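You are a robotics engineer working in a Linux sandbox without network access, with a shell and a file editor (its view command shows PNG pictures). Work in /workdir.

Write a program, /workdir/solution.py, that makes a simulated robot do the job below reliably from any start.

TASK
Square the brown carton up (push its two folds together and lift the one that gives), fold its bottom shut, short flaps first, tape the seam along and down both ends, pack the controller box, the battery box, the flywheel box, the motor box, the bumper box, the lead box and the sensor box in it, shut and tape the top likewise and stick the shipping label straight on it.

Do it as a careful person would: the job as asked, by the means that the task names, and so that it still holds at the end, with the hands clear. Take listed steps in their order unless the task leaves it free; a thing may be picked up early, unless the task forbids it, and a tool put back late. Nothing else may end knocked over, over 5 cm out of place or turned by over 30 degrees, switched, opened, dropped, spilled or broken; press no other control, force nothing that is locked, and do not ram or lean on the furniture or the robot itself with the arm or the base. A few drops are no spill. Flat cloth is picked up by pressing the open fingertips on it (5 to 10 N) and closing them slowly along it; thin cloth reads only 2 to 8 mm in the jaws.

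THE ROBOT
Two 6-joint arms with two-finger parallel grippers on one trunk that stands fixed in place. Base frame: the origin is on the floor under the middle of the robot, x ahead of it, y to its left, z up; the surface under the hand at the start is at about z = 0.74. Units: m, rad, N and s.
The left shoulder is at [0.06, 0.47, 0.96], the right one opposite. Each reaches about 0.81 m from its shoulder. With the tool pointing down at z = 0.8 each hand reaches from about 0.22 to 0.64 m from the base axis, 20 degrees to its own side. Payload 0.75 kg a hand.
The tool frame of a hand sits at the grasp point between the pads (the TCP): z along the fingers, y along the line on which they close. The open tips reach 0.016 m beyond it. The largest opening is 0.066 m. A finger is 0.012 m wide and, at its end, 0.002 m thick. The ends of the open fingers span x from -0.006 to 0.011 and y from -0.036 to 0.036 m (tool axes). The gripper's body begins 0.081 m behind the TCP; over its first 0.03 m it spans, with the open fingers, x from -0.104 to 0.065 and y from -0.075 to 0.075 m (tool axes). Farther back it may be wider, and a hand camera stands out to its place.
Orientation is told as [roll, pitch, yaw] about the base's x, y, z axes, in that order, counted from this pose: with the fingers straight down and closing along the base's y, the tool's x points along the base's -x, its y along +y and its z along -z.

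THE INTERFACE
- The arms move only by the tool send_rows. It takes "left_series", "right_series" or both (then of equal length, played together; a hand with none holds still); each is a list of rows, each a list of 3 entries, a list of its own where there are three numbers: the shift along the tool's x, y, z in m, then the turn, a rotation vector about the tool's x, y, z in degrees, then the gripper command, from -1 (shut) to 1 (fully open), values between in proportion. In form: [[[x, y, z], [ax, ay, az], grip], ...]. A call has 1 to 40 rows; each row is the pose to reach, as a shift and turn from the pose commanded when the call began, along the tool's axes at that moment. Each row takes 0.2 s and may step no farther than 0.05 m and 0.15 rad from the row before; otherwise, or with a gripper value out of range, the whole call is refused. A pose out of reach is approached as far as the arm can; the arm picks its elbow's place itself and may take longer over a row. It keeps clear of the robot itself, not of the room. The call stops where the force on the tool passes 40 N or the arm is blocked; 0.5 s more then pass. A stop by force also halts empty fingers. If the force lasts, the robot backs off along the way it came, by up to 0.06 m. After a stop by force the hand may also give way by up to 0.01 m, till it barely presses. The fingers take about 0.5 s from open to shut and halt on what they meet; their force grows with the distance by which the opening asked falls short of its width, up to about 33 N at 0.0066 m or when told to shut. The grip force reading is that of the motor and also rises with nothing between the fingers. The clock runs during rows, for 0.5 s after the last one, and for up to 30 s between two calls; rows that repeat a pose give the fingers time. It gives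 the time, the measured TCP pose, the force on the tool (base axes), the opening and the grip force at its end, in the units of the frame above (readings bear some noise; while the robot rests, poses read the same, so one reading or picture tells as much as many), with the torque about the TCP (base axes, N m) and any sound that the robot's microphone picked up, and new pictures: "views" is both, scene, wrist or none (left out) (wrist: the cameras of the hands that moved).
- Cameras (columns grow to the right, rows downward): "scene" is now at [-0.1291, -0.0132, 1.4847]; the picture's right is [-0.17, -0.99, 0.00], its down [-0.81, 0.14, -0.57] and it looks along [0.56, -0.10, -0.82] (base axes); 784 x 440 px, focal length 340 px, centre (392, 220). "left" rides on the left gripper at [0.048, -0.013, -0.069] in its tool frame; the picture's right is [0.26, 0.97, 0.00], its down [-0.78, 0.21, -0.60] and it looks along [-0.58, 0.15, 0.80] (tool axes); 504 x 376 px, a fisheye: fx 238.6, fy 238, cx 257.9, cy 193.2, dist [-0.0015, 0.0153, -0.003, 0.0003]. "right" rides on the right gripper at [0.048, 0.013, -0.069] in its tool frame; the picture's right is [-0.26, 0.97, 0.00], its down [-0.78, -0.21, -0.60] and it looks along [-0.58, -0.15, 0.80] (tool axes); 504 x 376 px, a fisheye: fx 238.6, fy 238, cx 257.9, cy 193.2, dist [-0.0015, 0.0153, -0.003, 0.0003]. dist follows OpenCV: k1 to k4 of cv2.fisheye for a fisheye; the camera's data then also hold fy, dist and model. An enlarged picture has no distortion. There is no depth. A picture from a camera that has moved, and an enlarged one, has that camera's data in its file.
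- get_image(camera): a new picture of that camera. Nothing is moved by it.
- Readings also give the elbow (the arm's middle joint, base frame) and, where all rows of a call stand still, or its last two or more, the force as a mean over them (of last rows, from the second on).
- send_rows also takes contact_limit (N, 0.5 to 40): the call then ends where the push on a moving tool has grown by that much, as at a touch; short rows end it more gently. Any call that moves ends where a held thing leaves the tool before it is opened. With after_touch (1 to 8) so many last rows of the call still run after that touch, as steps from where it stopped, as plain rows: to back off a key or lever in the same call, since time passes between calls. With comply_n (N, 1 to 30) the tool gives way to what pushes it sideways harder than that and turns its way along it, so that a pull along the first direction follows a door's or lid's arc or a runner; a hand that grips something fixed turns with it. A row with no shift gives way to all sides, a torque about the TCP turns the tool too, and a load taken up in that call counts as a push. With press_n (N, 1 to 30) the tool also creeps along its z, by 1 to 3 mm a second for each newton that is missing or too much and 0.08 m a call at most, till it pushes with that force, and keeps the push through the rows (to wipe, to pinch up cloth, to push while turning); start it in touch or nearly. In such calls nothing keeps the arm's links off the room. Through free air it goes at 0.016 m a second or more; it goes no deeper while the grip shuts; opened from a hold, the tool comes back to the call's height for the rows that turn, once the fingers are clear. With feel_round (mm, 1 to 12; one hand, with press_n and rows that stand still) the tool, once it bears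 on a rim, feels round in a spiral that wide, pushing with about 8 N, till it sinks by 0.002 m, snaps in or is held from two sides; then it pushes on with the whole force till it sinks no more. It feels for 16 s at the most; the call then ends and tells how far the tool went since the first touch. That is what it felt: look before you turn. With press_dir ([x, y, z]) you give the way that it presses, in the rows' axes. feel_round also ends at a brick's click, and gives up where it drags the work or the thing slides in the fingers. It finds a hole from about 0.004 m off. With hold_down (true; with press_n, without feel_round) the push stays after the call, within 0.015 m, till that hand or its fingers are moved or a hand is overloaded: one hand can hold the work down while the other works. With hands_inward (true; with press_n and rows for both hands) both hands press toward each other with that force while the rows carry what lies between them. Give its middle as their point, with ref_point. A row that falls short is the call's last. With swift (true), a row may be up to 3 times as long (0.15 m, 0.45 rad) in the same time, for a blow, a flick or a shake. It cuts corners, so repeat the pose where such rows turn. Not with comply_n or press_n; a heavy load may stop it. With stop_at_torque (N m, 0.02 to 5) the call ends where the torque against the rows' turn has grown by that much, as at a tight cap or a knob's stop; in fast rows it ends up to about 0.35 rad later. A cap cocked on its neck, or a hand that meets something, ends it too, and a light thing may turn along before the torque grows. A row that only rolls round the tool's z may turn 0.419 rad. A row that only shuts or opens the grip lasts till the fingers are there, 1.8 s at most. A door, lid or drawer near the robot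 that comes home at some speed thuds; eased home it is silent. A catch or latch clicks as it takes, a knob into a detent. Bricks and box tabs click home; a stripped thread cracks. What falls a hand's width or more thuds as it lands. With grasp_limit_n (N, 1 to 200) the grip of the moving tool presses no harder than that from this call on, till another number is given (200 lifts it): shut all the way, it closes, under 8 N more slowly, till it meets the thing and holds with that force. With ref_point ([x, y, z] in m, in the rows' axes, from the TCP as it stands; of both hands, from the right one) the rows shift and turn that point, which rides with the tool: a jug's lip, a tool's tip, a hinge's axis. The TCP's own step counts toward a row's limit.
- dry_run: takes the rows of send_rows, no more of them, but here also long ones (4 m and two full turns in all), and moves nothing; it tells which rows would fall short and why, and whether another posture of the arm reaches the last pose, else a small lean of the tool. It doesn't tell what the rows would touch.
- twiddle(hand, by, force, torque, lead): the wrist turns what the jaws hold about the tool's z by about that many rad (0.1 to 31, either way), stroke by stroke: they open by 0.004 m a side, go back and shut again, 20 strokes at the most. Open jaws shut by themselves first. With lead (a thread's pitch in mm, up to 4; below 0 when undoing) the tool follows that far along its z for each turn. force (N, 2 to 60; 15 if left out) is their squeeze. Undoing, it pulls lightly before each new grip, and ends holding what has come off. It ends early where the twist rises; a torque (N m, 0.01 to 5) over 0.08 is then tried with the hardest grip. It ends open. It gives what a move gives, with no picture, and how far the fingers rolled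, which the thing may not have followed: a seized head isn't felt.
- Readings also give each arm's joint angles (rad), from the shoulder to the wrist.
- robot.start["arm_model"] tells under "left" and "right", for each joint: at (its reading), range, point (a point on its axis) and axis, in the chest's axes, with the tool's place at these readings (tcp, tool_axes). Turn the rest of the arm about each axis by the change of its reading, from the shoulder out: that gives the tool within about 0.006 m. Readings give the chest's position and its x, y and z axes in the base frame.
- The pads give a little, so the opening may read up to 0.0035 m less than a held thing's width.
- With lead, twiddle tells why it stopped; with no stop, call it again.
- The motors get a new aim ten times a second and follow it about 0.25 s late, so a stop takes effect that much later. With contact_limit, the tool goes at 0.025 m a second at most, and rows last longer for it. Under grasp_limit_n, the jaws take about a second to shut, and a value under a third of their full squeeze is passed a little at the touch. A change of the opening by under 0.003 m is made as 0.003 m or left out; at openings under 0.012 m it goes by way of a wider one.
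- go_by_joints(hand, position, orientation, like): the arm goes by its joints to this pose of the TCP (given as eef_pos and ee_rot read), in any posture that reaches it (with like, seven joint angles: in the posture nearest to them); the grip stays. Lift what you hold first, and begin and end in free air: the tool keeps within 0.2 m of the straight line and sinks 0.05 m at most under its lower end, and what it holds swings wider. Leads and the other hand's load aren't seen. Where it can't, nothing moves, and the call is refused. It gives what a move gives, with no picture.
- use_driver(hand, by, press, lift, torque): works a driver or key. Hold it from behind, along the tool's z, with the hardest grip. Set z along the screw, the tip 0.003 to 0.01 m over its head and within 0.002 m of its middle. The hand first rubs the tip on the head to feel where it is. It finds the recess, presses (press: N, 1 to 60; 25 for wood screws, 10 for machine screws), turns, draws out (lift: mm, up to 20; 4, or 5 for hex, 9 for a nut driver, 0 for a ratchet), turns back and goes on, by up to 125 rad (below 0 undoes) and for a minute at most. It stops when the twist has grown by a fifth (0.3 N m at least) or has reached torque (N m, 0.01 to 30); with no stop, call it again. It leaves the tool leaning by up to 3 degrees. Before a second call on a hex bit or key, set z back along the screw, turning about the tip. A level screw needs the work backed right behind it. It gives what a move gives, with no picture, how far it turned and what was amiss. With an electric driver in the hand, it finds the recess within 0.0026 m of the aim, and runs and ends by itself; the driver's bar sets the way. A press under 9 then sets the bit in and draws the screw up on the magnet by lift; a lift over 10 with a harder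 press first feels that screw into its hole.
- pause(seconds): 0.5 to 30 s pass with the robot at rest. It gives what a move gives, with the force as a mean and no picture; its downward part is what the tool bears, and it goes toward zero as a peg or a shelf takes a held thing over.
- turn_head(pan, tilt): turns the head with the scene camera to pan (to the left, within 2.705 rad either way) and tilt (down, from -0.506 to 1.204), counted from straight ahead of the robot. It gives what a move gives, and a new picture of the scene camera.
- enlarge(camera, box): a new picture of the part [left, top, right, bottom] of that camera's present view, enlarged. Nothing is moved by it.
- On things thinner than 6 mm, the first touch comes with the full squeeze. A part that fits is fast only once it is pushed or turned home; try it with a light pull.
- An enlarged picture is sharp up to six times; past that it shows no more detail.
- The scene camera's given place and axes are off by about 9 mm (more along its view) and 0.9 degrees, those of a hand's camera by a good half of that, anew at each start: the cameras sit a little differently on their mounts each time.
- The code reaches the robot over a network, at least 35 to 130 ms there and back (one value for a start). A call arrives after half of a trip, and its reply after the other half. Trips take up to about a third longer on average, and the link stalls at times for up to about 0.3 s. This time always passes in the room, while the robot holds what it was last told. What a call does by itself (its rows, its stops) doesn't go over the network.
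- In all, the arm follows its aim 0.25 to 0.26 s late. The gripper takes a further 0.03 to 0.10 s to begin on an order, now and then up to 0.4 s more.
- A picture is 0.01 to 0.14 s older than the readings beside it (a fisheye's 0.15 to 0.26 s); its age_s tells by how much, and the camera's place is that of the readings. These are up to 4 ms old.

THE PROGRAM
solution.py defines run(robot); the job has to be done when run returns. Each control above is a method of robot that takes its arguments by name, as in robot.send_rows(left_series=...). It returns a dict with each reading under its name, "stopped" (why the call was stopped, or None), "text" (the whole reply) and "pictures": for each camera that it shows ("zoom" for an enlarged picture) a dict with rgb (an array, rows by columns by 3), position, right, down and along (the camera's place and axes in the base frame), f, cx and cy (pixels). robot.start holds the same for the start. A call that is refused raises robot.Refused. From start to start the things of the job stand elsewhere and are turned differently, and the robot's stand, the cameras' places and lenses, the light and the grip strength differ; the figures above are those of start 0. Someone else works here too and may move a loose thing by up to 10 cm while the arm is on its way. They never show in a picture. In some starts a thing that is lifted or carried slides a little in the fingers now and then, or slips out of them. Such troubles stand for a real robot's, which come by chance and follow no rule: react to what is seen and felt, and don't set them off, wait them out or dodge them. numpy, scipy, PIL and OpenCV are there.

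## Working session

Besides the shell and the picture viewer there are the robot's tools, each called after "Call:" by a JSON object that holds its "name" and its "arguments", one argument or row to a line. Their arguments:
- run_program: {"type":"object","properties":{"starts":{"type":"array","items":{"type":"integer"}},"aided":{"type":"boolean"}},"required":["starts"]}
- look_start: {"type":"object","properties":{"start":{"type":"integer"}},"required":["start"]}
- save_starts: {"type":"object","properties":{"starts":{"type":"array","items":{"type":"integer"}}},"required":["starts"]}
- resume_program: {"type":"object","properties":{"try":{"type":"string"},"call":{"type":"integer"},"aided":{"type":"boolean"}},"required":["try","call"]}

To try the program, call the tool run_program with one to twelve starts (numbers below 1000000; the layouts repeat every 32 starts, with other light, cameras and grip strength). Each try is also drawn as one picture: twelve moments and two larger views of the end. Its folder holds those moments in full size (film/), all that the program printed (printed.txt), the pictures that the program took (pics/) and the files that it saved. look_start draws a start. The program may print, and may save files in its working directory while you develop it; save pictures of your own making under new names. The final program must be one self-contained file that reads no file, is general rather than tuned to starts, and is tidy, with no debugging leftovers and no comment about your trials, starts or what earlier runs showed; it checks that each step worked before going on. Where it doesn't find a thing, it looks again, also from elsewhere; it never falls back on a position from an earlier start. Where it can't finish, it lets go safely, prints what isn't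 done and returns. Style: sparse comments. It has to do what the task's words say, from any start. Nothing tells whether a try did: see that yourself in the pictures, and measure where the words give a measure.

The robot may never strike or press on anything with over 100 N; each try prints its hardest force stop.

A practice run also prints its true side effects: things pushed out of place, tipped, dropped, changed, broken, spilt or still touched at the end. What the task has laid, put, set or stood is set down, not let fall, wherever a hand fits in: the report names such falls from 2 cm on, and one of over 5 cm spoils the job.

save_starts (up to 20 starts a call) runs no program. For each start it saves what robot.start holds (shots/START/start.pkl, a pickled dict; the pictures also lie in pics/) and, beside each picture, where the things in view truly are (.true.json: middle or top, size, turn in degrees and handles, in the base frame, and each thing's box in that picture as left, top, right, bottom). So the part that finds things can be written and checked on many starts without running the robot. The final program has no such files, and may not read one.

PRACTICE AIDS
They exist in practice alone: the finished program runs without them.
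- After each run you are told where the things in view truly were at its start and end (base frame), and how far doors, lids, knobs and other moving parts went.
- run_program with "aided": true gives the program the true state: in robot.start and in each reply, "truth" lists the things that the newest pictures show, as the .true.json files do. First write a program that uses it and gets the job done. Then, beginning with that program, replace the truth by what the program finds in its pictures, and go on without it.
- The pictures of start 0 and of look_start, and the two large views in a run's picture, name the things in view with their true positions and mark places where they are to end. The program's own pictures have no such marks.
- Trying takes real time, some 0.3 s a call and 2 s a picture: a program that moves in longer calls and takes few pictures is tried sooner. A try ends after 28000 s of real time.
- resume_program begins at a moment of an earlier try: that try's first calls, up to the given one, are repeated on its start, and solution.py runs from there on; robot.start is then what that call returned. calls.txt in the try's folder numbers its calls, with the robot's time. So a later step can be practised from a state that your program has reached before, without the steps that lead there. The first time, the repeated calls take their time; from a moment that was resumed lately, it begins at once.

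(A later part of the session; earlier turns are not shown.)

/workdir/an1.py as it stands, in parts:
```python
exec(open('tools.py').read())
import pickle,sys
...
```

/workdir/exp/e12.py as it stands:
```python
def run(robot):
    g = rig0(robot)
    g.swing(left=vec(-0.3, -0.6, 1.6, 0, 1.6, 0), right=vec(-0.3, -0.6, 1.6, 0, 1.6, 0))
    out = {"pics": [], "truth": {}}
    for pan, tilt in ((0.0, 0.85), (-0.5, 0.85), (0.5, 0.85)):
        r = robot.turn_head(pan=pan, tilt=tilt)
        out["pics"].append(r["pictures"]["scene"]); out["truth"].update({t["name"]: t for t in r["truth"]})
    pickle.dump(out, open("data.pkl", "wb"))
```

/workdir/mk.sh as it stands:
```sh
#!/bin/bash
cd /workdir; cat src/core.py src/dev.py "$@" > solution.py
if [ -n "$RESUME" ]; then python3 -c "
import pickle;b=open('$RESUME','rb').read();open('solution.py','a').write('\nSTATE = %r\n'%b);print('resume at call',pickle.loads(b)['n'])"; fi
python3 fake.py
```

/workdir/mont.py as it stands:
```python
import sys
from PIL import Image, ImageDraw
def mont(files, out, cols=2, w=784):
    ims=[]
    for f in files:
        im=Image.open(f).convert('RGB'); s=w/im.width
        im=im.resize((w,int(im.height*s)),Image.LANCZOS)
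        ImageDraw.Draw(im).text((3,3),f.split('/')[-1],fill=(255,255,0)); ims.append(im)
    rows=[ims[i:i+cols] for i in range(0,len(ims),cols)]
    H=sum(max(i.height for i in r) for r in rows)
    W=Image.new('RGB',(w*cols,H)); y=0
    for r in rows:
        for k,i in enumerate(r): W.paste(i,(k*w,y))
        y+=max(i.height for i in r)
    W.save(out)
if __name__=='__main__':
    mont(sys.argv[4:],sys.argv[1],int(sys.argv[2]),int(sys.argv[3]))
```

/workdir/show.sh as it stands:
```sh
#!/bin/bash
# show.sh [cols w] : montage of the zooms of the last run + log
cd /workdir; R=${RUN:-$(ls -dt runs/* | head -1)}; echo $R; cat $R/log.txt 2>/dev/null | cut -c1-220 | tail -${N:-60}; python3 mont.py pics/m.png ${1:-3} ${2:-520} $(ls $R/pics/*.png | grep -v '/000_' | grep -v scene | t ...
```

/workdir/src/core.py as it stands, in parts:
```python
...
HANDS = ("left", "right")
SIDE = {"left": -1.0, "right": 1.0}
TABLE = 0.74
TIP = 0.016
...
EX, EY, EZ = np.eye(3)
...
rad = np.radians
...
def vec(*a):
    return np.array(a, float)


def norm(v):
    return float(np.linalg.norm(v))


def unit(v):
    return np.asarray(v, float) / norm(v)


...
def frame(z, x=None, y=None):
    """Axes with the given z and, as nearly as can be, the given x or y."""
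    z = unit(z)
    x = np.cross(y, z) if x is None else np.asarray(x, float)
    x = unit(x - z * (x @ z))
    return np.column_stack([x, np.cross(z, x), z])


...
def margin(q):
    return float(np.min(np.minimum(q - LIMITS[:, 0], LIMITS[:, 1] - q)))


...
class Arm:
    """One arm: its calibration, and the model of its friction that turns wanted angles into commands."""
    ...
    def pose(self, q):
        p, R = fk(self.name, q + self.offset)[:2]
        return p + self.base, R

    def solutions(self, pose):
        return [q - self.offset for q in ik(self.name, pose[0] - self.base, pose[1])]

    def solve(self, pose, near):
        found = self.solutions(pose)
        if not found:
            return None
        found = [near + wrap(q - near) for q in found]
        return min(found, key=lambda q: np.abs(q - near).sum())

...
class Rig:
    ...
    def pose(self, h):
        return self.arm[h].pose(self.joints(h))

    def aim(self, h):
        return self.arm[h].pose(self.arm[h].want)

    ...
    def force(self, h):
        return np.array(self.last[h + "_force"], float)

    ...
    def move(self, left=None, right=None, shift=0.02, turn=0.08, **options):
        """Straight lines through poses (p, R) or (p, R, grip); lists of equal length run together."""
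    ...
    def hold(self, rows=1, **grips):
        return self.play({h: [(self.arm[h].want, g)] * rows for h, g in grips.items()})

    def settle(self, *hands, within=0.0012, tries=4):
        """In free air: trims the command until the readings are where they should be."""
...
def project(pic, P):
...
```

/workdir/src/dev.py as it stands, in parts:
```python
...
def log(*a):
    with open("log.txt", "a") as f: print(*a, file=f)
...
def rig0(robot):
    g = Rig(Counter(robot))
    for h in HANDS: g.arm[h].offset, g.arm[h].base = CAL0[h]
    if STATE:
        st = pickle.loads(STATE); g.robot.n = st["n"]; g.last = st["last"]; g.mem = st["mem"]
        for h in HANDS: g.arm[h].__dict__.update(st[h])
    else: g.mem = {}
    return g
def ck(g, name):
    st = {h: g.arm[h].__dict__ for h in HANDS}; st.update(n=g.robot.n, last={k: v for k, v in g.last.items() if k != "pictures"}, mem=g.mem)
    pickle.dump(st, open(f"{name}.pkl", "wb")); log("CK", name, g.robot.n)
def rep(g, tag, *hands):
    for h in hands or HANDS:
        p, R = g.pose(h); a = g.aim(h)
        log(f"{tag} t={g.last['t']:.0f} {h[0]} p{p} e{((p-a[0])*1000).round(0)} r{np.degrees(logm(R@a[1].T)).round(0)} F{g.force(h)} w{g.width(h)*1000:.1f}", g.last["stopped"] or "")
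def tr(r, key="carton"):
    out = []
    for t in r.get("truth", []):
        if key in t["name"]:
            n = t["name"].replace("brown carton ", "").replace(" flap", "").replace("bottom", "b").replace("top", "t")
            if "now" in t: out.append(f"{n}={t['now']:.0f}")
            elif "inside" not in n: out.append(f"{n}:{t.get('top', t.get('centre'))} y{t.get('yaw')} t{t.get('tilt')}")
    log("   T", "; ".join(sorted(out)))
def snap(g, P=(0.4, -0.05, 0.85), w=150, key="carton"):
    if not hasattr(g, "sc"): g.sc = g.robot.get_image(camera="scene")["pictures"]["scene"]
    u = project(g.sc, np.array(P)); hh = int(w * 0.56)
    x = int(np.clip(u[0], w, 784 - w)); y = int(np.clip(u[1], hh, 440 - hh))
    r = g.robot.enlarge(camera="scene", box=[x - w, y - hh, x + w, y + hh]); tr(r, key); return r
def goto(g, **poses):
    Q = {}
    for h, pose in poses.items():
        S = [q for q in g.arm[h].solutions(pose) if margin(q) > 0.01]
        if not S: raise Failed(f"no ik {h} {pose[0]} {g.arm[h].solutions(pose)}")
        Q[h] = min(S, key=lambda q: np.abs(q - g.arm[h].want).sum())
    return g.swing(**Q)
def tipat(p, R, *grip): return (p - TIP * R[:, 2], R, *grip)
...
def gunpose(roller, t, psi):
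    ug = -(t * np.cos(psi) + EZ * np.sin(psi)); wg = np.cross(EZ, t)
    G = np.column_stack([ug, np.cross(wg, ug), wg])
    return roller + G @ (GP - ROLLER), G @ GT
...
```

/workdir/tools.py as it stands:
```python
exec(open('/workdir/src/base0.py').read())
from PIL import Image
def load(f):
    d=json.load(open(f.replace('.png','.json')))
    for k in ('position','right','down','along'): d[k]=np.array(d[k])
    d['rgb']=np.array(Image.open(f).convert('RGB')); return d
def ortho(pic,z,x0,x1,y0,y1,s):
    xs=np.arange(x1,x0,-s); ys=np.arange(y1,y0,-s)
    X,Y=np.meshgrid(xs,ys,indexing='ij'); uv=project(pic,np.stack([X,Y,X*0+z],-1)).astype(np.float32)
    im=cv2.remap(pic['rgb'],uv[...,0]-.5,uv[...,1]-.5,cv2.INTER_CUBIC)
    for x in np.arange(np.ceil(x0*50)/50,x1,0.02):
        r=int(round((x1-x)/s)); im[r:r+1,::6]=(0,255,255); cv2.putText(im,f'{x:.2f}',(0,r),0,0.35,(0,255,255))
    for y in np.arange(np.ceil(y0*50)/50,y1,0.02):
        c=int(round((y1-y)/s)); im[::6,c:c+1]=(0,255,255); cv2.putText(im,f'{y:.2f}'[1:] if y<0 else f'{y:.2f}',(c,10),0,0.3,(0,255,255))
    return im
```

```bash
cd /workdir && cat > an5.py <<'E'
exec(open('tools.py').read())
import pickle
ims=[]
for s in range(16):
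    d=pickle.load(open(f'shots/{s}/start.pkl','rb')); pic=d['pictures']['scene']
    x0,x1,y0,y1,sc=0.1,0.9,-0.7,0.6,0.0033
    xs=np.arange(x1,x0,-sc); ys=np.arange(y1,y0,-sc); X,Y=np.meshgrid(xs,ys,indexing='ij')
    for k in ('position','right','down','along'): pic[k]=np.array(pic[k])
    uv=project(pic,np.stack([X,Y,X*0+.75],-1)).astype(np.float32)
    im=cv2.remap(pic['rgb'],uv[...,0]-.5,uv[...,1]-.5,cv2.INTER_CUBIC)
    im=np.clip(im*1.4,0,255).astype(np.uint8)
    P=lambda x,y:(int((y1-y)/sc),int((x1-x)/sc))
    T=json.load(open(f'shots/{s}/pics/000_scene.true.json')); T=T if isinstance(T,list) else T['things']
    for t in T:
        if 'size' in t and 'centre' in t:
            a=np.radians(t['yaw']); u=np.array([np.cos(a),np.sin(a)]); v=np.array([-u[1],u[0]]); c=np.array(t['centre'][:2])
            cv2.polylines(im,[np.array([P(*(c+i*u*t['size'][0]/2+j*v*t['size'][1]/2)) for i,j in((1,1),(1,-1),(-1,-1),(-1,1))])],True,(0,255,255))
    for y in (-.47,.47): cv2.circle(im,P(.06,y),int(.6/sc),(0,255,0))
    cv2.drawMarker(im,P(.4,0),(255,255,0),0,8); cv2.putText(im,str(s),(3,14),0,.5,(255,255,0))
    ims.append(im)
Image.fromarray(np.vstack([np.hstack(ims[i:i+4]) for i in range(0,16,4)])).save('pics/m.png')
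E
python3 an5.py
```

```text
(no output)
```

View /workdir/pics/m.png

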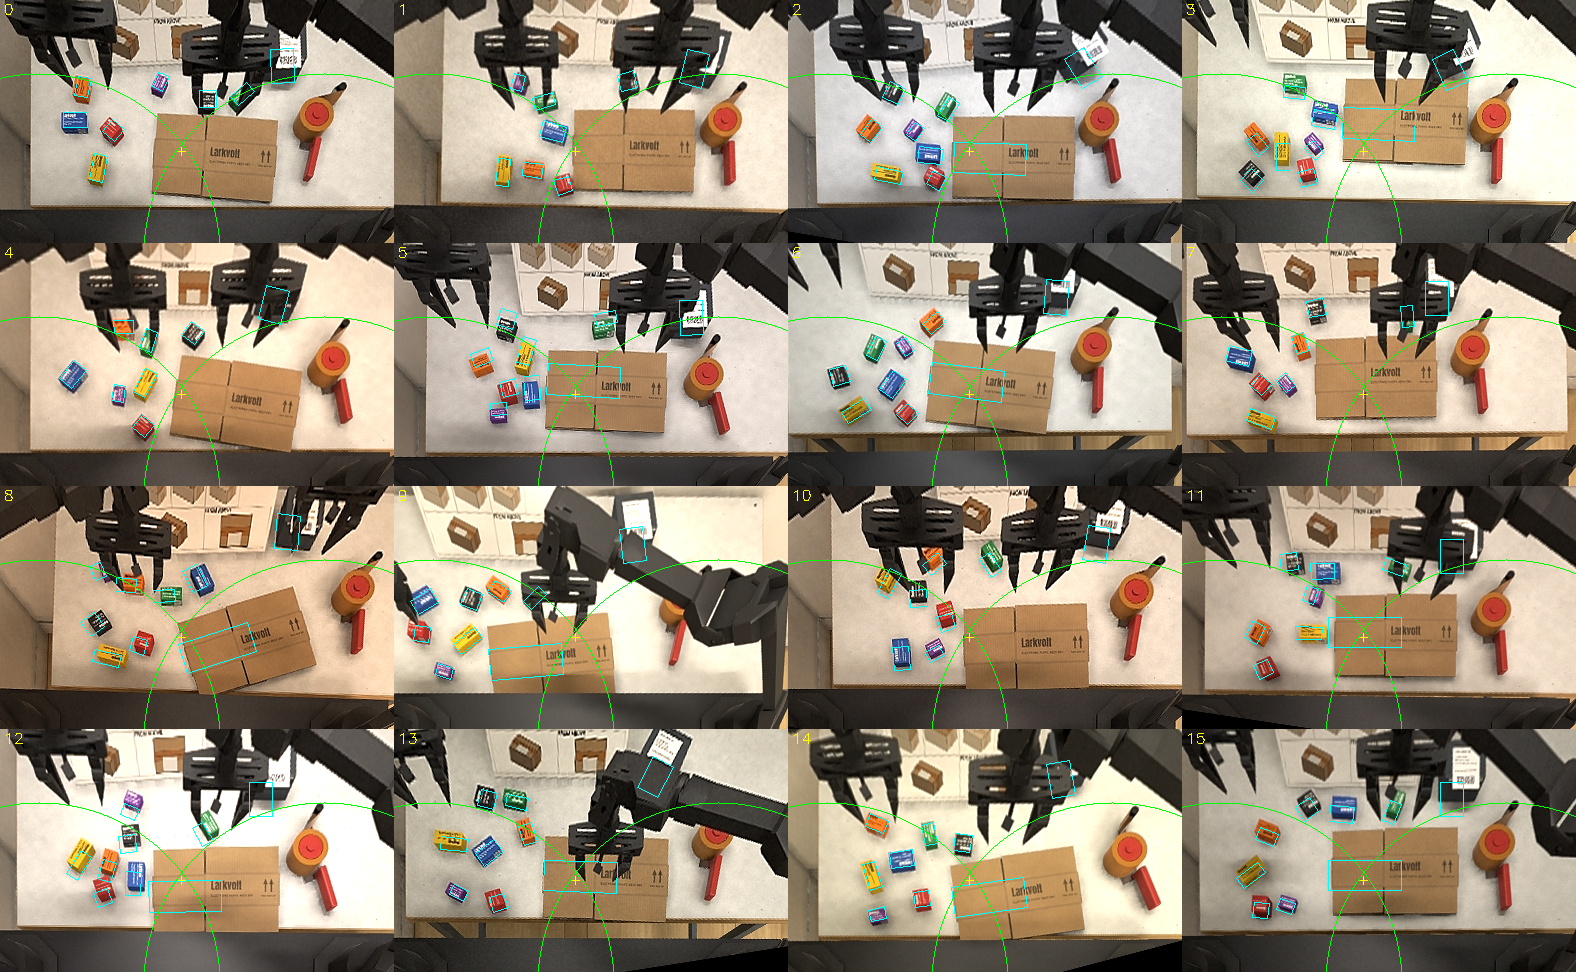

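```bash
cd /workdir && cat > an4.py <<'E'
exec(open('src/core.py').read()); exec(open('src/dev.py').read())
def track(h, poses):
    best=(-9,None)
    A=Arm(h,np.zeros(6))
    for q in A.solutions(poses[0]):
        Q=[q]
        for p in poses[1:]:
            q=A.solve(p,Q[-1])
            if q is None: return -9,None
            Q.append(q)
        Q=np.array(Q)
        m=min(margin(q) for q in Q); m=min(m,np.abs(Q[:,4]).min()-0.15, Q[:,2].min()-0.45)
        if m>best[0]: best=(m,Q)
    return best
def stroke(c,t,top,ps0=75,ps1=45,ps2=65):
    P=[]
    e=0.134
    for z in np.linspace(-0.05,0.012,4): P.append(gunpose(c-e*t+(top+z)*EZ,t,rad(ps0)))
    for s in np.linspace(-e,e,14): P.append(gunpose(c+s*t+(top+0.012)*EZ,t,rad(np.interp(s,[-e,e],[ps0,ps1]))))
    for z in np.linspace(0,-0.05,4): P.append(gunpose(c+e*t+(top+z)*EZ,t,rad(ps1)))
    for a in np.linspace(ps1,ps2,5): P.append(gunpose(c+e*t+(top-0.05)*EZ,t,rad(a)))
    return P
if __name__=="__main__":
  for top in (0.845,0.93):
    print('top',top)
    for x in (0.32,0.38,0.44):
      for y in (0.0,-0.08,-0.16,-0.24,-0.32):
        print(x,y,' '.join(f"{a}:{track('right',stroke(vec(x,y,0),vec(np.cos(rad(a)),np.sin(rad(a)),0),top))[0]:5.2f}" for a in range(90,241,15)))
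  print(track('right',stroke(vec(.38,-.16,0),vec(np.cos(rad(135)),np.sin(rad(135)),0),.845))[1][::2])
  print(track('right',stroke(vec(.38,-.16,0),vec(np.cos(rad(180)),np.sin(rad(180)),0),.845))[1][::2])
E
python3 an4.py | sed 's/-9.00/  -  /g'
```

```text
top 0.845
0.32 0.0 90:  -   105:  -   120:  -   135:  -   150:-1.16 165:-1.24 180:-1.47 195:-0.85 210: 0.05 225:  -   240:  -  
0.32 -0.08 90:  -   105:  -   120:  -   135: 0.02 150:-1.33 165:-1.39 180:-1.56 195:-0.94 210: 0.21 225: 0.20 240:  -  
0.32 -0.16 90:  -   105:-0.11 120: 0.19 135:-1.34 150:-1.44 165:-1.49 180:-1.53 195:-1.32 210: 0.09 225: 0.32 240: 0.30
0.32 -0.24 90: 0.26 105: 0.36 120:-0.05 135:-1.37 150:-1.48 165:-1.52 180:-1.37 195:-2.03 210:-0.00 225: 0.16 240: 0.15
0.32 -0.32 90: 0.40 105: 0.04 120:-1.29 135:-1.36 150:-1.39 165:-1.32 180:-2.32 195:-0.21 210: 0.03 225: 0.10 240: 0.06
0.38 0.0 90:  -   105:  -   120:  -   135:  -   150:-1.08 165:-1.25 180:-1.76 195:-0.27 210:  -   225:  -   240:  -  
0.38 -0.08 90:  -   105:  -   120:  -   135:-0.04 150:-1.27 165:-1.42 180:-0.35 195:-0.06 210: 0.06 225:  -   240:  -  
0.38 -0.16 90:  -   105:  -   120: 0.07 135:-1.37 150:-1.40 165:-1.52 180:-1.02 195: 0.15 210: 0.24 225: 0.10 240:  -  
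0.38 -0.24 90: 0.04 105: 0.21 120:-1.33 135:-1.45 150:-1.49 165:-1.52 180:-1.65 195: 0.07 210: 0.29 225: 0.28 240: 0.17
0.38 -0.32 90: 0.32 105:-0.07 120:-1.38 135:-1.49 150:-1.52 165:-1.33 180:-1.56 195: 0.07 210: 0.18 225: 0.16 240: 0.06
0.44 0.0 90:  -   105:  -   120:  -   135:  -   150:-1.00 165:-1.27 180:-1.14 195:  -   210:  -   225:  -   240:  -  
0.44 -0.08 90:  -   105:  -   120:  -   135:-1.14 150:-1.22 165:-1.47 180:-1.17 195:  -   210:  -   225:  -   240:  -  
0.44 -0.16 90:  -   105:  -   120:-0.00 135:-1.29 150:-1.39 165:-0.08 180:-0.90 195: 0.27 210:  -   225:  -   240:  -  
0.44 -0.24 90:  -   105: 0.12 120:-1.37 135:-1.39 150:-1.50 165:-2.11 180:-0.02 195: 0.21 210: 0.19 225:  -   240:  -  
0.44 -0.32 90: 0.23 105:-0.11 120:-1.44 135:-1.48 150:-1.53 165:-1.41 180: 0.09 195: 0.29 210: 0.32 225: 0.01 240:  -  
top 0.93
0.32 0.0 90:  -   105:  -   120:  -   135:  -   150:-0.86 165:-0.91 180:-0.98 195:-1.01 210:  -   225:  -   240:  -  
0.32 -0.08 90:  -   105:  -   120:  -   135: 0.20 150:-0.99 165:-1.03 180:-1.01 195:-0.68 210: 0.21 225:  -   240:  -  
0.32 -0.16 90:  -   105:  -   120: 0.25 135:-1.14 150:-1.09 165:-1.08 180:-0.94 195:-0.25 210: 0.36 225: 0.19 240:  -  
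0.32 -0.24 90:  -   105: 0.41 120: 0.02 135:-1.17 150:-1.15 165:-1.08 180:-0.86 195:-1.89 210:-0.23 225:-0.11 240:-0.11
0.32 -0.32 90: 0.40 105: 0.04 120:-1.24 135:-1.21 150:-1.17 165:-1.08 180:-2.05 195:-0.54 210:-0.30 225:-0.20 240:-0.21
0.38 0.0 90:  -   105:  -   120:  -   135:  -   150:-0.77 165:-0.88 180:-0.97 195:  -   210:  -   225:  -   240:  -  
0.38 -0.08 90:  -   105:  -   120:  -   135: 0.02 150:-0.94 165:-1.00 180:-0.98 195:-0.08 210:  -   225:  -   240:  -  
0.38 -0.16 90:  -   105:  -   120: 0.27 135:-1.04 150:-1.05 165:-1.03 180:-0.78 195: 0.24 210: 0.03 225:  -   240:  -  
0.38 -0.24 90:  -   105: 0.26 120:-1.15 135:-1.10 150:-1.09 165:-0.96 180:-0.39 195: 0.34 210: 0.13 225:-0.05 240:  -  
0.38 -0.32 90: 0.37 105:-0.02 120:-1.16 135:-1.14 150:-1.06 165:-0.80 180:-1.38 195:-0.16 210:-0.09 225:-0.11 240:-0.19
0.44 0.0 90:  -   105:  -   120:  -   135:  -   150:-0.71 165:-0.84 180:  -   195:  -   210:  -   225:  -   240:  -  
0.44 -0.08 90:  -   105:  -   120:  -   135:-0.84 150:-0.90 165:-0.97 180:-1.03 195:  -   210:  -   225:  -   240:  -  
0.44 -0.16 90:  -   105:  -   120: 0.14 135:-0.95 150:-1.01 165:-1.00 180:-0.58 195:  -   210:  -   225:  -   240:  -  
0.44 -0.24 90:  -   105: 0.28 120:-1.05 135:-1.05 150:-1.04 165:-0.85 180: 0.11 195: 0.14 210:  -   225:  -   240:  -  
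0.44 -0.32 90: 0.32 105:-0.06 120:-1.08 135:-1.09 150:-0.96 165:-0.37 180: 0.35 195: 0.23 210:  -   225:  -   240:  -  
[[ 0.463 -0.042  2.16   1.074  0.127  1.674]
 [ 0.463 -0.108  2.08   0.501  0.235  2.255]
 [ 0.463 -0.133  2.034  0.388  0.3    2.372]
 [ 0.682 -0.173  2.092 -0.441  0.268  3.229]
 [ 0.909 -0.163  2.105 -0.997  0.416  3.821]
 [ 1.122 -0.104  2.073 -1.189  0.615  4.048]
 [ 1.306 -0.007  1.998 -1.25   0.804  4.136]
 [ 1.456  0.118  1.883 -1.263  0.972  4.158]
 [ 1.576  0.261  1.731 -1.257  1.118  4.136]
 [ 1.626  0.355  1.659 -1.266  1.175  4.147]
 [ 1.626  0.406  1.701 -1.305  1.148  4.245]
 [ 1.626  0.435  1.717 -1.325  1.137  4.293]
 [ 1.549  0.291  1.835 -1.299  0.986  4.365]
 [ 1.45   0.161  1.944 -1.275  0.812  4.425]]
[[ 0.357  0.35   1.614  1.097  0.915  1.194]
 [ 0.357  0.305  1.537  1.02   0.974  1.325]
 [ 0.357  0.289  1.491  0.986  1.008  1.388]
 [ 0.418  0.097  1.776  1.051  0.862  1.255]
 [ 0.503 -0.08   2.015  1.12   0.719  1.148]
 [ 0.623 -0.247  2.219  1.185  0.559  1.074]
 [ 0.801 -0.401  2.39   1.22   0.36   1.06 ]
 [ 1.065 -0.527  2.523  0.922  0.094  1.413]
 [ 1.427 -0.585  2.61   1.613 -0.282  0.815]
 [ 1.627 -0.543  2.66   1.458 -0.482  1.047]
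 [ 1.627 -0.436  2.73   1.147 -0.53   1.402]
 [ 1.627 -0.368  2.76   1.008 -0.576  1.565]
 [ 1.331 -0.465  2.692  0.745 -0.201  1.768]
 [ 1.049 -0.45   2.593 -1.573 -0.189  4.071]]
```

```bash
cd /workdir
cat > exp/e13.py <<'E'
def T(g, n): return [t for t in g.last["truth"] if t["name"] == "brown carton " + n][0]
def run(robot):
    g = rig0(robot); robot = g.robot
    g.last = robot.turn_head(pan=0, tilt=0.85)
    a = rad(-94.4); u = vec(np.cos(a), np.sin(a), 0); v = vec(-u[1], u[0], 0)
    o = vec(0.402, -0.029, TABLE) - 0.12 * u
    def tool(h, lean): return frame(-EZ * np.cos(rad(lean)) - SIDE[h] * u * np.sin(rad(lean)), x=-u)
    L, R = tool("left", 27), tool("right", -10)
    g.hold(left=-1, right=-1)
    goto(g, left=tipat(o - 0.014 * u + 0.05 * EZ, L), right=tipat(o + 0.428 * u + 0.05 * EZ, R))
    g.move(left=tipat(o - 0.014 * u + 0.007 * EZ, L), right=tipat(o + 0.428 * u + 0.007 * EZ, R), shift=0.01); g.settle(*HANDS)
    def go(d, tl):
        e = u * np.cos(rad(tl)) + EZ * np.sin(rad(tl))
        return g.move(left=tipat(o + (d * 0.5 - 0.004) * u, L), right=tipat(o + (0.42 - d * 0.5) * e + 0.002 * EZ, R), shift=0.004)
    tip = lambda h: g.pose(h)[0] + TIP * g.pose(h)[1][:, 2]
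    go(-0.012, 0); go(0.008, 0); go(0.012, 3)
    for d in np.arange(0.018, 0.07, 0.006):
        go(d, 3); al = T(g, "left wall")["now"]
        log(f"d{d:.3f} al{al} dist{norm(tip('left')-tip('right')):.4f}", g.force("left"), g.force("right"), tip("left"), tip("right"))
        if al > 6: break
    snap(g)
    def poses(al, squeeze, down):
        A = o + u * np.interp(al, [10, 90], [0.012, 0.14]); e = u * np.cos(rad(al)) + EZ * np.sin(rad(al))
        C = A + 0.24 * u + 0.17 * e + 0.004 * EZ
        lift = np.interp(al, [45, 90], [0, 0.03])
        lp = A + lift * EZ + u * (lift / np.tan(rad(al)) + squeeze / 2 - 0.004)
        rp = C + np.interp(al, [90, 125], [1, 0.8]) * (0.011 * u - 0.010 * EZ) - squeeze / 2 * u - down * e
        if al > 125: rp = C - 0.014 * e + 0.006 * (u * np.sin(rad(al)) - EZ * np.cos(rad(al))) - down * e
        return tipat(lp, tool("left", np.interp(al, [35, 90], [27, 50]))), tipat(rp, R)
    for als in ([25, 30], [40, 50], [60, 70], [80, 90]):
        P = [poses(al, np.interp(al, [25, 60], [0.016, 0.008]), np.interp(al, [50, 90], [0, 0.008])) for al in als]
        g.move(left=[p[0] for p in P], right=[p[1] for p in P], shift=0.008); rep(g, f"a{als[-1]}"); snap(g)
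    lp, lR = g.aim("left")
    g.move(left=(lp - 0.06 * u + 0.07 * EZ, lR), shift=0.01); g.move(left=(lp - 0.16 * u + 0.16 * EZ, lR)); rep(g, "leftoff", "right"); snap(g)
    ck(g, "a90")
    for als in ([100, 110, 120], [130, 140], [150, 160, 168]):
        g.move(right=[poses(al, 0, 0.008)[1] for al in als], shift=0.008); rep(g, f"a{als[-1]}", "right"); snap(g)
    g.move(right=[poses(al, 0, 0.004)[1] for al in range(160, 69, -10)], shift=0.01); rep(g, "back", "right"); snap(g)
    p, R = g.aim("right"); g.move(right=(p + 0.05 * u + 0.05 * EZ, R)); snap(g)
    g.last = robot.pause(seconds=20); tr(g.last)
    ck(g, "square")
E
./mk.sh exp/e13.py
```

```text
fake ok 30 calls 50 s
```

Call:
{"name": "run_program", "arguments": {
  "starts": [0],
  "aided": true
}}

```text
start 0: the program ran to its end; ended at 65 s after 36 calls; force stops 0; side effects: none; picture: runs/018_start0/film.png
truly, at the start (base frame, m): controller box middle [0.504, 0.351, 0.752], turned -90.0 degrees; brown carton inside top [0.357, -0.026, 0.828], turned -94.0 degrees; battery box middle [0.346, 0.275, 0.756], turned 169.0 degrees; flywheel box middle [0.573, -0.086, 0.75], turned 89.0 degrees; motor box middle [0.469, 0.225, 0.759], turned -131.0 degrees; bumper box middle [0.613, 0.326, 0.754], turned -10.0 degrees; lead box middle [0.589, -0.2, 0.753], turned 131.0 degrees; sensor box middle [0.63, 0.07, 0.751], turned 156.0 degrees; shipping label middle [0.682, -0.331, 0.815], turned -88.0 degrees; brown carton front bottom flap middle [0.308, -0.022, 0.742], turned to 0.0 degrees (shut 90.0, open 0.0); brown carton back bottom flap middle [0.295, -0.191, 0.752], turned to 0.0 degrees (shut 90.0, open 0.0); brown carton left bottom flap middle [0.315, 0.013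, 0.749], turned to 0.0 degrees (shut 90.0, open 0.0); brown carton back wall middle [0.388, -0.199, 0.752], turned to 178.0 degrees (shut 90.0, open 0.0); brown carton left wall middle [0.404, 0.006, 0.749], turned to 2.0 degrees (shut 90.0, open 0.0); brown carton left top flap middle [0.494, -0.001, 0.749], turned to 0.0 degrees (shut 90.0, open 0.0); brown carton front top flap middle [0.495, -0.037, 0.742], turned to 0.0 degrees (shut 90.0, open 0.0)
truly, at the end (base frame, m): brown carton middle [0.4, -0.069, 0.742], turned -94.0 degrees; controller box middle [0.504, 0.351, 0.752], turned -90.0 degrees; brown carton inside top [0.356, -0.066, 0.828], turned -94.0 degrees; battery box middle [0.346, 0.275, 0.756], turned 169.0 degrees; flywheel box middle [0.574, -0.086, 0.75], turned 88.0 degrees; motor box middle [0.469, 0.225, 0.759], turned -131.0 degrees; bumper box middle [0.613, 0.326, 0.754], turned -10.0 degrees; lead box middle [0.589, -0.2, 0.753], turned 131.0 degrees; sensor box middle [0.63, 0.07, 0.751], turned 156.0 degrees; shipping label middle [0.682, -0.331, 0.815], turned -88.0 degrees; brown carton back wall middle [0.389, -0.236, 0.778], turned to 168.9 degrees (shut 90.0, open 0.0); red tape gun middle [0.462, -0.432, 0.769], turned -13.0 degrees; brown carton right bottom flap middle [0.296, -0.267, 0.758], turned to -0.0 degrees (shut 90.0, open 0.0); brown carton left wall middle [0.403, -0.033, 0.762], turned to 11.1 degrees (shut 90.0, open 0.0); brown carton back bottom flap middle [0.295, -0.229, 0.778], turned to 0.0 degrees (shut 90.0, open 0.0); brown carton back top flap middle [0.482, -0.242, 0.778], turned to 0.0 degrees (shut 90.0, open 0.0)
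truly, parts that move: brown carton front bottom flap turns from 90 (shut) to 0 (open) degrees: 0 at the start, 0 to 0 on the way, 0 at the end; brown carton back bottom flap turns from 90 (shut) to 0 (open) degrees: 0 at the start, 0 to 0 on the way, 0 at the end; brown carton left bottom flap turns from 90 (shut) to 0 (open) degrees: 0 at the start, 0 to 0 on the way, 0 at the end; brown carton back wall turns from 90 (shut) to 0 (open) degrees: 178 at the start, 108.5 to 178 on the way, 168.9 at the end; brown carton left wall turns from 90 (shut) to 0 (open) degrees: 2 at the start, 2 to 99.8 on the way, 11.1 at the end; brown carton left top flap turns from 90 (shut) to 0 (open) degrees: 0 at the start, 0 to 0 on the way, 0 at the end; brown carton front top flap turns from 90 (shut) to 0 (open) degrees: 0 at the start, 0 to 0.3 on the way, 0.2 at the end; brown carton back top flap turns from 90 (shut) to 0 (open) degrees: 0 at the start, 0 to 0 on the way, 0 at the end
```

```bash
cd /workdir && N=52 ./show.sh 4 400
```

```text
runs/018_start0
d0.018 al2.0 dist0.4233 [-4.7 13.8  9.4] [ -2.4 -11.8   0.3] [0.42  0.093 0.743] [ 0.38  -0.327  0.762]
d0.024 al2.0 dist0.4232 [-3.6 20.5 11. ] [ -4.2 -16.7   1.2] [0.422 0.093 0.743] [ 0.38  -0.328  0.761]
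d0.030 al7.8 dist0.4223 [-5.1 19.9 11.5] [ -4.7 -18.8   1.8] [0.422 0.093 0.743] [ 0.381 -0.327  0.761]
   T back wall=172; brown carton:[0.409, -0.028, 0.743] y-96.0 t0; left b=0; left t=0; left wall=8; right b=-0
a30 t=19 l p[0.421 0.06  0.758] e[13.  9.  4.] r[ 0. -1.  1.] F[-1.8 12.8  7. ] w0.0 
a30 t=19 r p[ 0.378 -0.346  0.833] e[-0. -6. -2.] r[-1.  0. -0.] F[-1.1 -6.9 -0.1] w0.0 
   T back wall=152; brown carton:[0.406, -0.068, 0.743] y-96.0 t0; left b=0; left t=0; left wall=28; right b=-0
a50 t=21 l p[0.418 0.028 0.758] e[12.  8.  1.] r[ 0. -1.  1.] F[-1.9 12.7  6.3] w0.0 
a50 t=21 r p[ 0.381 -0.343  0.882] e[ 3. -6.  2.] r[-1. -0. -1.] F[-1.4 -7.1  2.1] w0.0 
   T back b=0; back wall=131; brown carton:[0.404, -0.101, 0.743] y-96.0 t1; left b=0; left t=0; left wall=49; right b=-0
a70 t=23 l p[ 0.415 -0.001  0.763] e[12. 11. -6.] r[ 1. -0.  1.] F[-2.6 13.1  0.9] w0.0 
a70 t=23 r p[ 0.385 -0.322  0.915] e[ 5. -5.  9.] r[-0. -2. -1.] F[-0.9 -7.   9.7] w0.0 
   T back wall=108; brown carton:[0.402, -0.132, 0.747] y-95.0 t2; left b=0; left t=0; left wall=72; right b=-0; right wall=72
a90 t=25 l p[ 0.404 -0.035  0.778] e[ 2.  2. -2.] r[ 1. -0.  0.] F[-2.5  4.6  1.3] w0.0 
a90 t=25 r p[ 0.384 -0.294  0.914] e[ 2. -1.  2.] r[-0. -0. -0.] F[-2.8 -2.   1.8] w0.0 
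   T brown carton:[0.393, -0.167, 0.756] y-94.0 t7; left b=0; left t=0; left wall=100; right b=-0; right t=-0; right wall=100
leftoff t=29 r p[ 0.383 -0.291  0.913] e[1. 1. 1.] r[-0. -0. -0.] F[-1.6 -1.4  0.6] w0.0 
   T back b=0; back t=0; back wall=150; brown carton:[0.399, -0.08, 0.742] y-94.0 t0; left wall=30; right b=-0
CK a90 25
a120 t=32 r p[ 0.388 -0.213  0.893] e[0. 1. 1.] r[-0. -0. -0.] F[-2.4 -2.6 -0.7] w0.0 
   T back b=0; back t=0; back wall=150; brown carton:[0.399, -0.08, 0.742] y-94.0 t0; front b=0; left wall=30; right b=-0
a140 t=34 r p[ 0.392 -0.175  0.862] e[1. 2. 2.] r[ 0. -0. -1.] F[-2.4 -3.1  0.4] w0.0 
   T back b=0; back t=0; back wall=150; brown carton:[0.399, -0.08, 0.742] y-94.0 t0; front b=0; left wall=30; right b=-0
a168 t=37 r p[ 0.395 -0.141  0.799] e[1. 1. 3.] r[ 0. -0. -0.] F[-1.7 -3.9  0.4] w0.0 
   T back b=0; back t=0; back wall=169; brown carton:[0.4, -0.069, 0.742] y-94.0 t0; front b=0; front t=0; left wall=11
back t=43 r p[ 0.38  -0.323  0.904] e[ 1. -1. -1.] r[-0. -0. -0.] F[3.5 2.2 0.3] w0.0 
   T back b=0; back t=0; back wall=169; brown carton:[0.4, -0.069, 0.742] y-94.0 t0; left wall=11; right b=-0
   T back b=0; back t=0; back wall=169; brown carton:[0.4, -0.069, 0.742] y-94.0 t0; left wall=11; right b=-0
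   T back b=0; back t=0; back wall=169; brown carton:[0.4, -0.069, 0.742] y-94.0 t0; left wall=11; right b=-0
CK square 36
```

View /workdir/pics/m.png

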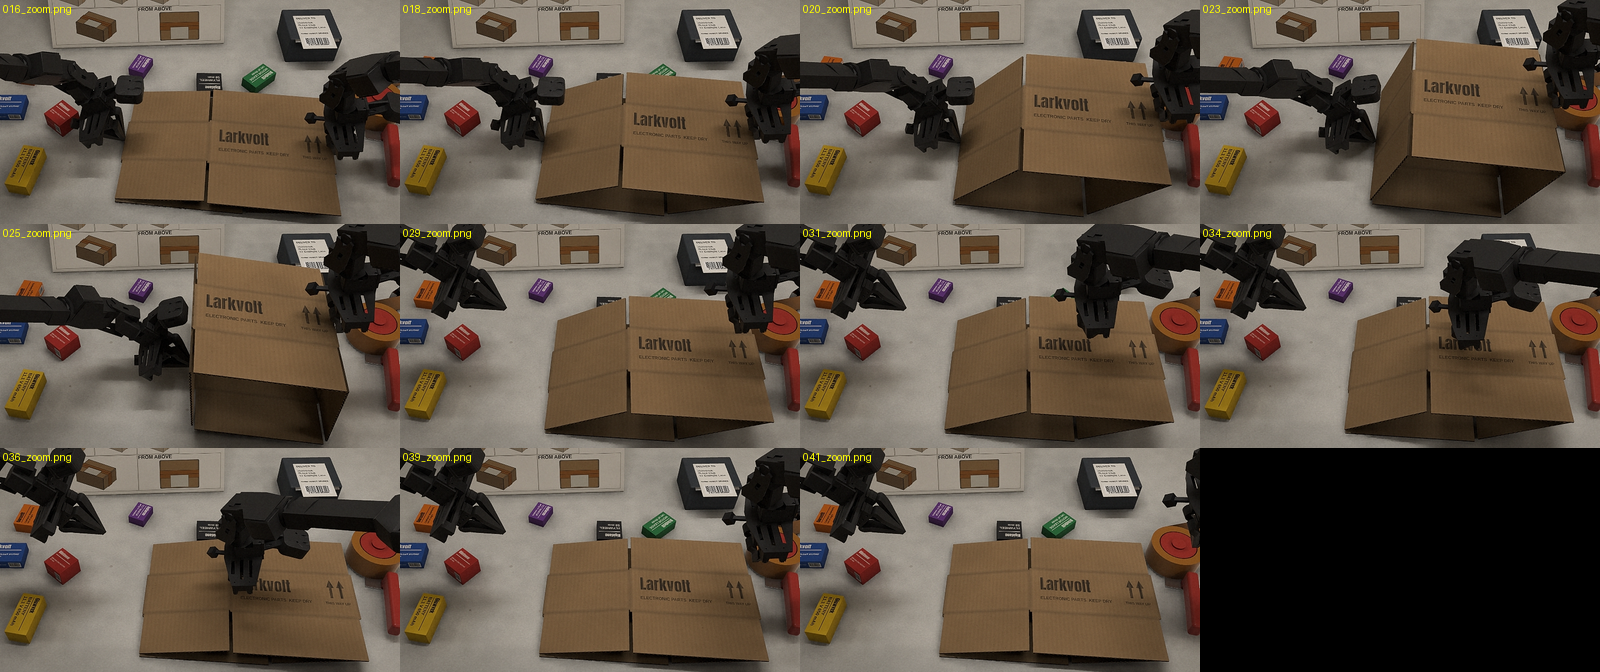

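```bash
cd /workdir
python3 - <<'E'
s=open('/workdir/exp/e13.py').read()
i=s.index('    def poses(al')
s=s[:i].replace('''        log(f"d{d:.3f} al{al} dist{norm(tip('left')-tip('right')):.4f}", g.force("left"), g.force("right"), tip("left"), tip("right"))\n''','').replace("    snap(g)\n","")+'''    def poses(al, squeeze, down):
        A = o + u * np.interp(al, [10, 90], [0.012, 0.13]); e = u * np.cos(rad(al)) + EZ * np.sin(rad(al))
        C = A + 0.244 * u + 0.17 * e + 0.008 * EZ
        lp = A + 0.003 * EZ + u * (squeeze / 2 - 0.006)
        R = tool("right", np.interp(al, [30, 90, 115, 150], [-10, -27, -27, -10]))
        rp = C + R @ vec(-0.011, 0, 0.014) - squeeze / 2 * u - down * unit(e + EZ)
        return tipat(lp, tool("left", np.interp(al, [35, 90], [27, 50]))), tipat(rp, R)
    for als in ([25, 30, 40, 50], [60, 70], [80, 90]):
        P = [poses(al, np.interp(al, [25, 60], [0.016, 0.008]), np.interp(al, [70, 90], [0, 0.006])) for al in als]
        g.move(left=[p[0] for p in P], right=[p[1] for p in P], shift=0.008); rep(g, f"a{als[-1]}"); snap(g)
    g.move(right=poses(97, 0.004, 0.012)[1], shift=0.005); rep(g, "pre"); snap(g)
    lp, lR = g.aim("left")
    g.move(left=(lp - 0.03 * u + 0.002 * EZ, lR), shift=0.005); g.move(left=[(lp - 0.05 * u + 0.04 * EZ, lR), (lp - 0.16 * u + 0.16 * EZ, lR)]); rep(g, "leftoff", "right"); snap(g)
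    ck(g, "a90")
    for als in ([100, 110, 120], [130, 140], [150, 160, 168]):
        g.move(right=[poses(al, 0, np.interp(al, [130, 160], [0.012, 0.004]))[1] for al in als], shift=0.008); rep(g, f"a{als[-1]}", "right"); snap(g)
    g.move(right=[poses(al, 0, 0.0)[1] for al in range(160, 79, -10)], shift=0.01); rep(g, "back", "right"); snap(g)
    p, R = g.aim("right"); g.move(right=(p + 0.05 * u + 0.05 * EZ, R)); snap(g)
    g.last = robot.pause(seconds=20); tr(g.last)
    ck(g, "square")
'''
open('/workdir/exp/e13.py','w').write(s)
E
./mk.sh exp/e13.py
```

```text
fake ok 30 calls 51 s
```

Call:
{"name": "run_program", "arguments": {
  "starts": [0],
  "aided": true
}}

```text
start 0: the program ran to its end; ended at 67 s after 37 calls; force stops 0; side effects: sp carton back is still touched; picture: runs/019_start0/film.png
truly, at the start (base frame, m): controller box middle [0.504, 0.351, 0.752], turned -90.0 degrees; brown carton inside top [0.357, -0.026, 0.828], turned -94.0 degrees; battery box middle [0.346, 0.275, 0.756], turned 169.0 degrees; flywheel box middle [0.573, -0.086, 0.75], turned 89.0 degrees; motor box middle [0.469, 0.225, 0.759], turned -131.0 degrees; bumper box middle [0.613, 0.326, 0.754], turned -10.0 degrees; lead box middle [0.589, -0.2, 0.753], turned 131.0 degrees; sensor box middle [0.63, 0.07, 0.751], turned 156.0 degrees; shipping label middle [0.682, -0.331, 0.815], turned -88.0 degrees; brown carton front bottom flap middle [0.308, -0.022, 0.742], turned to 0.0 degrees (shut 90.0, open 0.0); brown carton back bottom flap middle [0.295, -0.191, 0.752], turned to 0.0 degrees (shut 90.0, open 0.0); brown carton left bottom flap middle [0.315, 0.013, 0.749], turned to 0.0 degrees (shut 90.0, open 0.0); brown carton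 back wall middle [0.388, -0.199, 0.752], turned to 178.0 degrees (shut 90.0, open 0.0); brown carton left wall middle [0.404, 0.006, 0.749], turned to 2.0 degrees (shut 90.0, open 0.0); brown carton left top flap middle [0.494, -0.001, 0.749], turned to 0.0 degrees (shut 90.0, open 0.0); brown carton front top flap middle [0.495, -0.037, 0.742], turned to 0.0 degrees (shut 90.0, open 0.0)
truly, at the end (base frame, m): brown carton middle [0.41, -0.008, 0.742], turned -96.0 degrees; controller box middle [0.504, 0.351, 0.752], turned -90.0 degrees; brown carton inside top [0.366, -0.003, 0.828], turned -96.0 degrees; battery box middle [0.346, 0.275, 0.756], turned 169.0 degrees; flywheel box middle [0.573, -0.086, 0.75], turned 89.0 degrees; motor box middle [0.469, 0.225, 0.759], turned -131.0 degrees; bumper box middle [0.613, 0.326, 0.754], turned -10.0 degrees; lead box middle [0.589, -0.2, 0.753], turned 131.0 degrees; sensor box middle [0.63, 0.07, 0.751], turned 156.0 degrees; shipping label middle [0.682, -0.331, 0.815], turned -88.0 degrees; brown carton back wall middle [0.418, 0.069, 0.897], turned to 63.3 degrees (shut 90.0, open 0.0); brown carton left wall middle [0.426, 0.151, 0.819], turned to 116.7 degrees (shut 90.0, open 0.0); brown carton back bottom flap middle [0.324, 0.078, 0.897], turned to 0.0 degrees (shut 90.0, open 0.0); brown carton left bottom flap middle [0.337, 0.16, 0.819], turned to -0.0 degrees (shut 90.0, open 0.0); brown carton back top flap middle [0.511, 0.059, 0.897], turned to 0.0 degrees (shut 90.0, open 0.0); brown carton left top flap middle [0.516, 0.143, 0.819], turned to -0.0 degrees (shut 90.0, open 0.0)
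truly, parts that move: brown carton front bottom flap turns from 90 (shut) to 0 (open) degrees: 0 at the start, 0 to 0 on the way, 0 at the end; brown carton back bottom flap turns from 90 (shut) to 0 (open) degrees: 0 at the start, 0 to 0 on the way, 0 at the end; brown carton left bottom flap turns from 90 (shut) to 0 (open) degrees: 0 at the start, 0 to 0 on the way, -0 at the end; brown carton back wall turns from 90 (shut) to 0 (open) degrees: 178 at the start, 51.3 to 178 on the way, 63.3 at the end; brown carton left wall turns from 90 (shut) to 0 (open) degrees: 2 at the start, 2 to 128.7 on the way, 116.7 at the end; brown carton left top flap turns from 90 (shut) to 0 (open) degrees: 0 at the start, 0 to 0 on the way, -0 at the end; brown carton front top flap turns from 90 (shut) to 0 (open) degrees: 0 at the start, 0 to 0.2 on the way, 0.2 at the end; brown carton back top flap turns from 90 (shut) to 0 (open) degrees: 0 at the start, 0 to 0 on the way, 0 at the end
```

```bash
cd /workdir && N=52 ./show.sh 4 400
```

```text
runs/019_start0
a50 t=22 l p[0.411 0.033 0.758] e[4. 4. 1.] r[ 0. -0.  0.] F[-1.2  6.5  3.7] w0.0 
a50 t=22 r p[ 0.383 -0.341  0.886] e[ 5. -4.  2.] r[-1. -1. -0.] F[-1.1 -3.3 -1.9] w0.0 
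   T back t=0; back wall=134; brown carton:[0.398, -0.097, 0.746] y-94.0 t1; left b=0; left t=0; left wall=46; right b=-0
a70 t=24 l p[0.41  0.007 0.758] e[5. 4. 3.] r[ 0. -0.  0.] F[-1.7  7.1  5.2] w0.0 
a70 t=24 r p[ 0.385 -0.32   0.918] e[ 5. -3.  4.] r[-0. -1. -0.] F[-3.1 -3.8 -0.3] w0.0 
   T back wall=113; brown carton:[0.398, -0.125, 0.747] y-94.0 t1; left b=0; left t=0; left wall=67; right b=-0; right wall=67
a90 t=25 l p[ 0.409 -0.021  0.758] e[7. 4. 4.] r[ 0. -0.  0.] F[-2.9  8.5  6. ] w0.0 
a90 t=25 r p[ 0.389 -0.29   0.928] e[ 7. -3.  9.] r[-0. -2. -0.] F[-2.2 -3.8  7.2] w0.0 
   T back wall=91; brown carton:[0.396, -0.154, 0.745] y-94.0 t2; left b=0; left t=0; left wall=89; right b=-0; right wall=89
pre t=27 l p[ 0.409 -0.021  0.756] e[7. 3. 3.] r[ 0. -0.  0.] F[-1.4  6.3  4.1] w0.0 
pre t=27 r p[ 0.389 -0.268  0.924] e[ 5.  1. 13.] r[ 1. -2. -0.] F[-2.  -2.7 10.7] w0.0 
   T back wall=83; brown carton:[0.396, -0.155, 0.745] y-94.0 t2; left b=0; left t=0; left wall=97; right b=-0; right wall=97
leftoff t=32 r p[ 0.389 -0.267  0.924] e[ 6.  2. 13.] r[ 1. -2. -0.] F[-1.6 -1.7 10.2] w0.0 
   T back b=0; back t=0; back wall=84; brown carton:[0.395, -0.155, 0.742] y-94.0 t0; left wall=96; right b=-0; right wall=96
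CK a90 26
a120 t=34 r p[ 0.392 -0.204  0.898] e[4. 6. 8.] r[ 1. -2. -0.] F[-1.4 -2.1  0.7] w0.0 
   T back b=0; back t=0; back wall=58; brown carton:[0.395, -0.163, 0.742] y-94.0 t0; right b=-0; right t=-0; right wall=122
a140 t=37 r p[ 0.396 -0.164  0.859] e[4. 3. 5.] r[ 0. -1. -1.] F[-2.  -1.8  1.3] w0.0 
   T back wall=60; brown carton:[0.401, -0.09, 0.742] y-95.0 t0; left b=0; left wall=120; right b=-0; right t=-0; right wall=120
a168 t=39 r p[ 0.399 -0.126  0.79 ] e[4. 3. 6.] r[ 0. -1. -0.] F[-2.2 -3.2  2.2] w0.0 
   T back b=0; back wall=51; brown carton:[0.409, -0.019, 0.742] y-96.0 t0; left wall=129; right b=-0; right t=-0; right wall=129
back t=45 r p[ 0.383 -0.306  0.923] e[ 2. -0.  1.] r[ 0. -0. -0.] F[ 3.3  3.4 -0.8] w0.0 
   T back b=0; back t=0; back wall=61; brown carton:[0.41, -0.008, 0.742] y-96.0 t0; left b=0; left t=0; left wall=119
   T back b=0; back t=0; back wall=61; brown carton:[0.41, -0.008, 0.742] y-96.0 t0; left b=-0; left t=-0; left wall=119
   T back b=0; back t=0; back wall=63; brown carton:[0.41, -0.008, 0.742] y-96.0 t0; left b=-0; left t=-0; left wall=117
CK square 37
```

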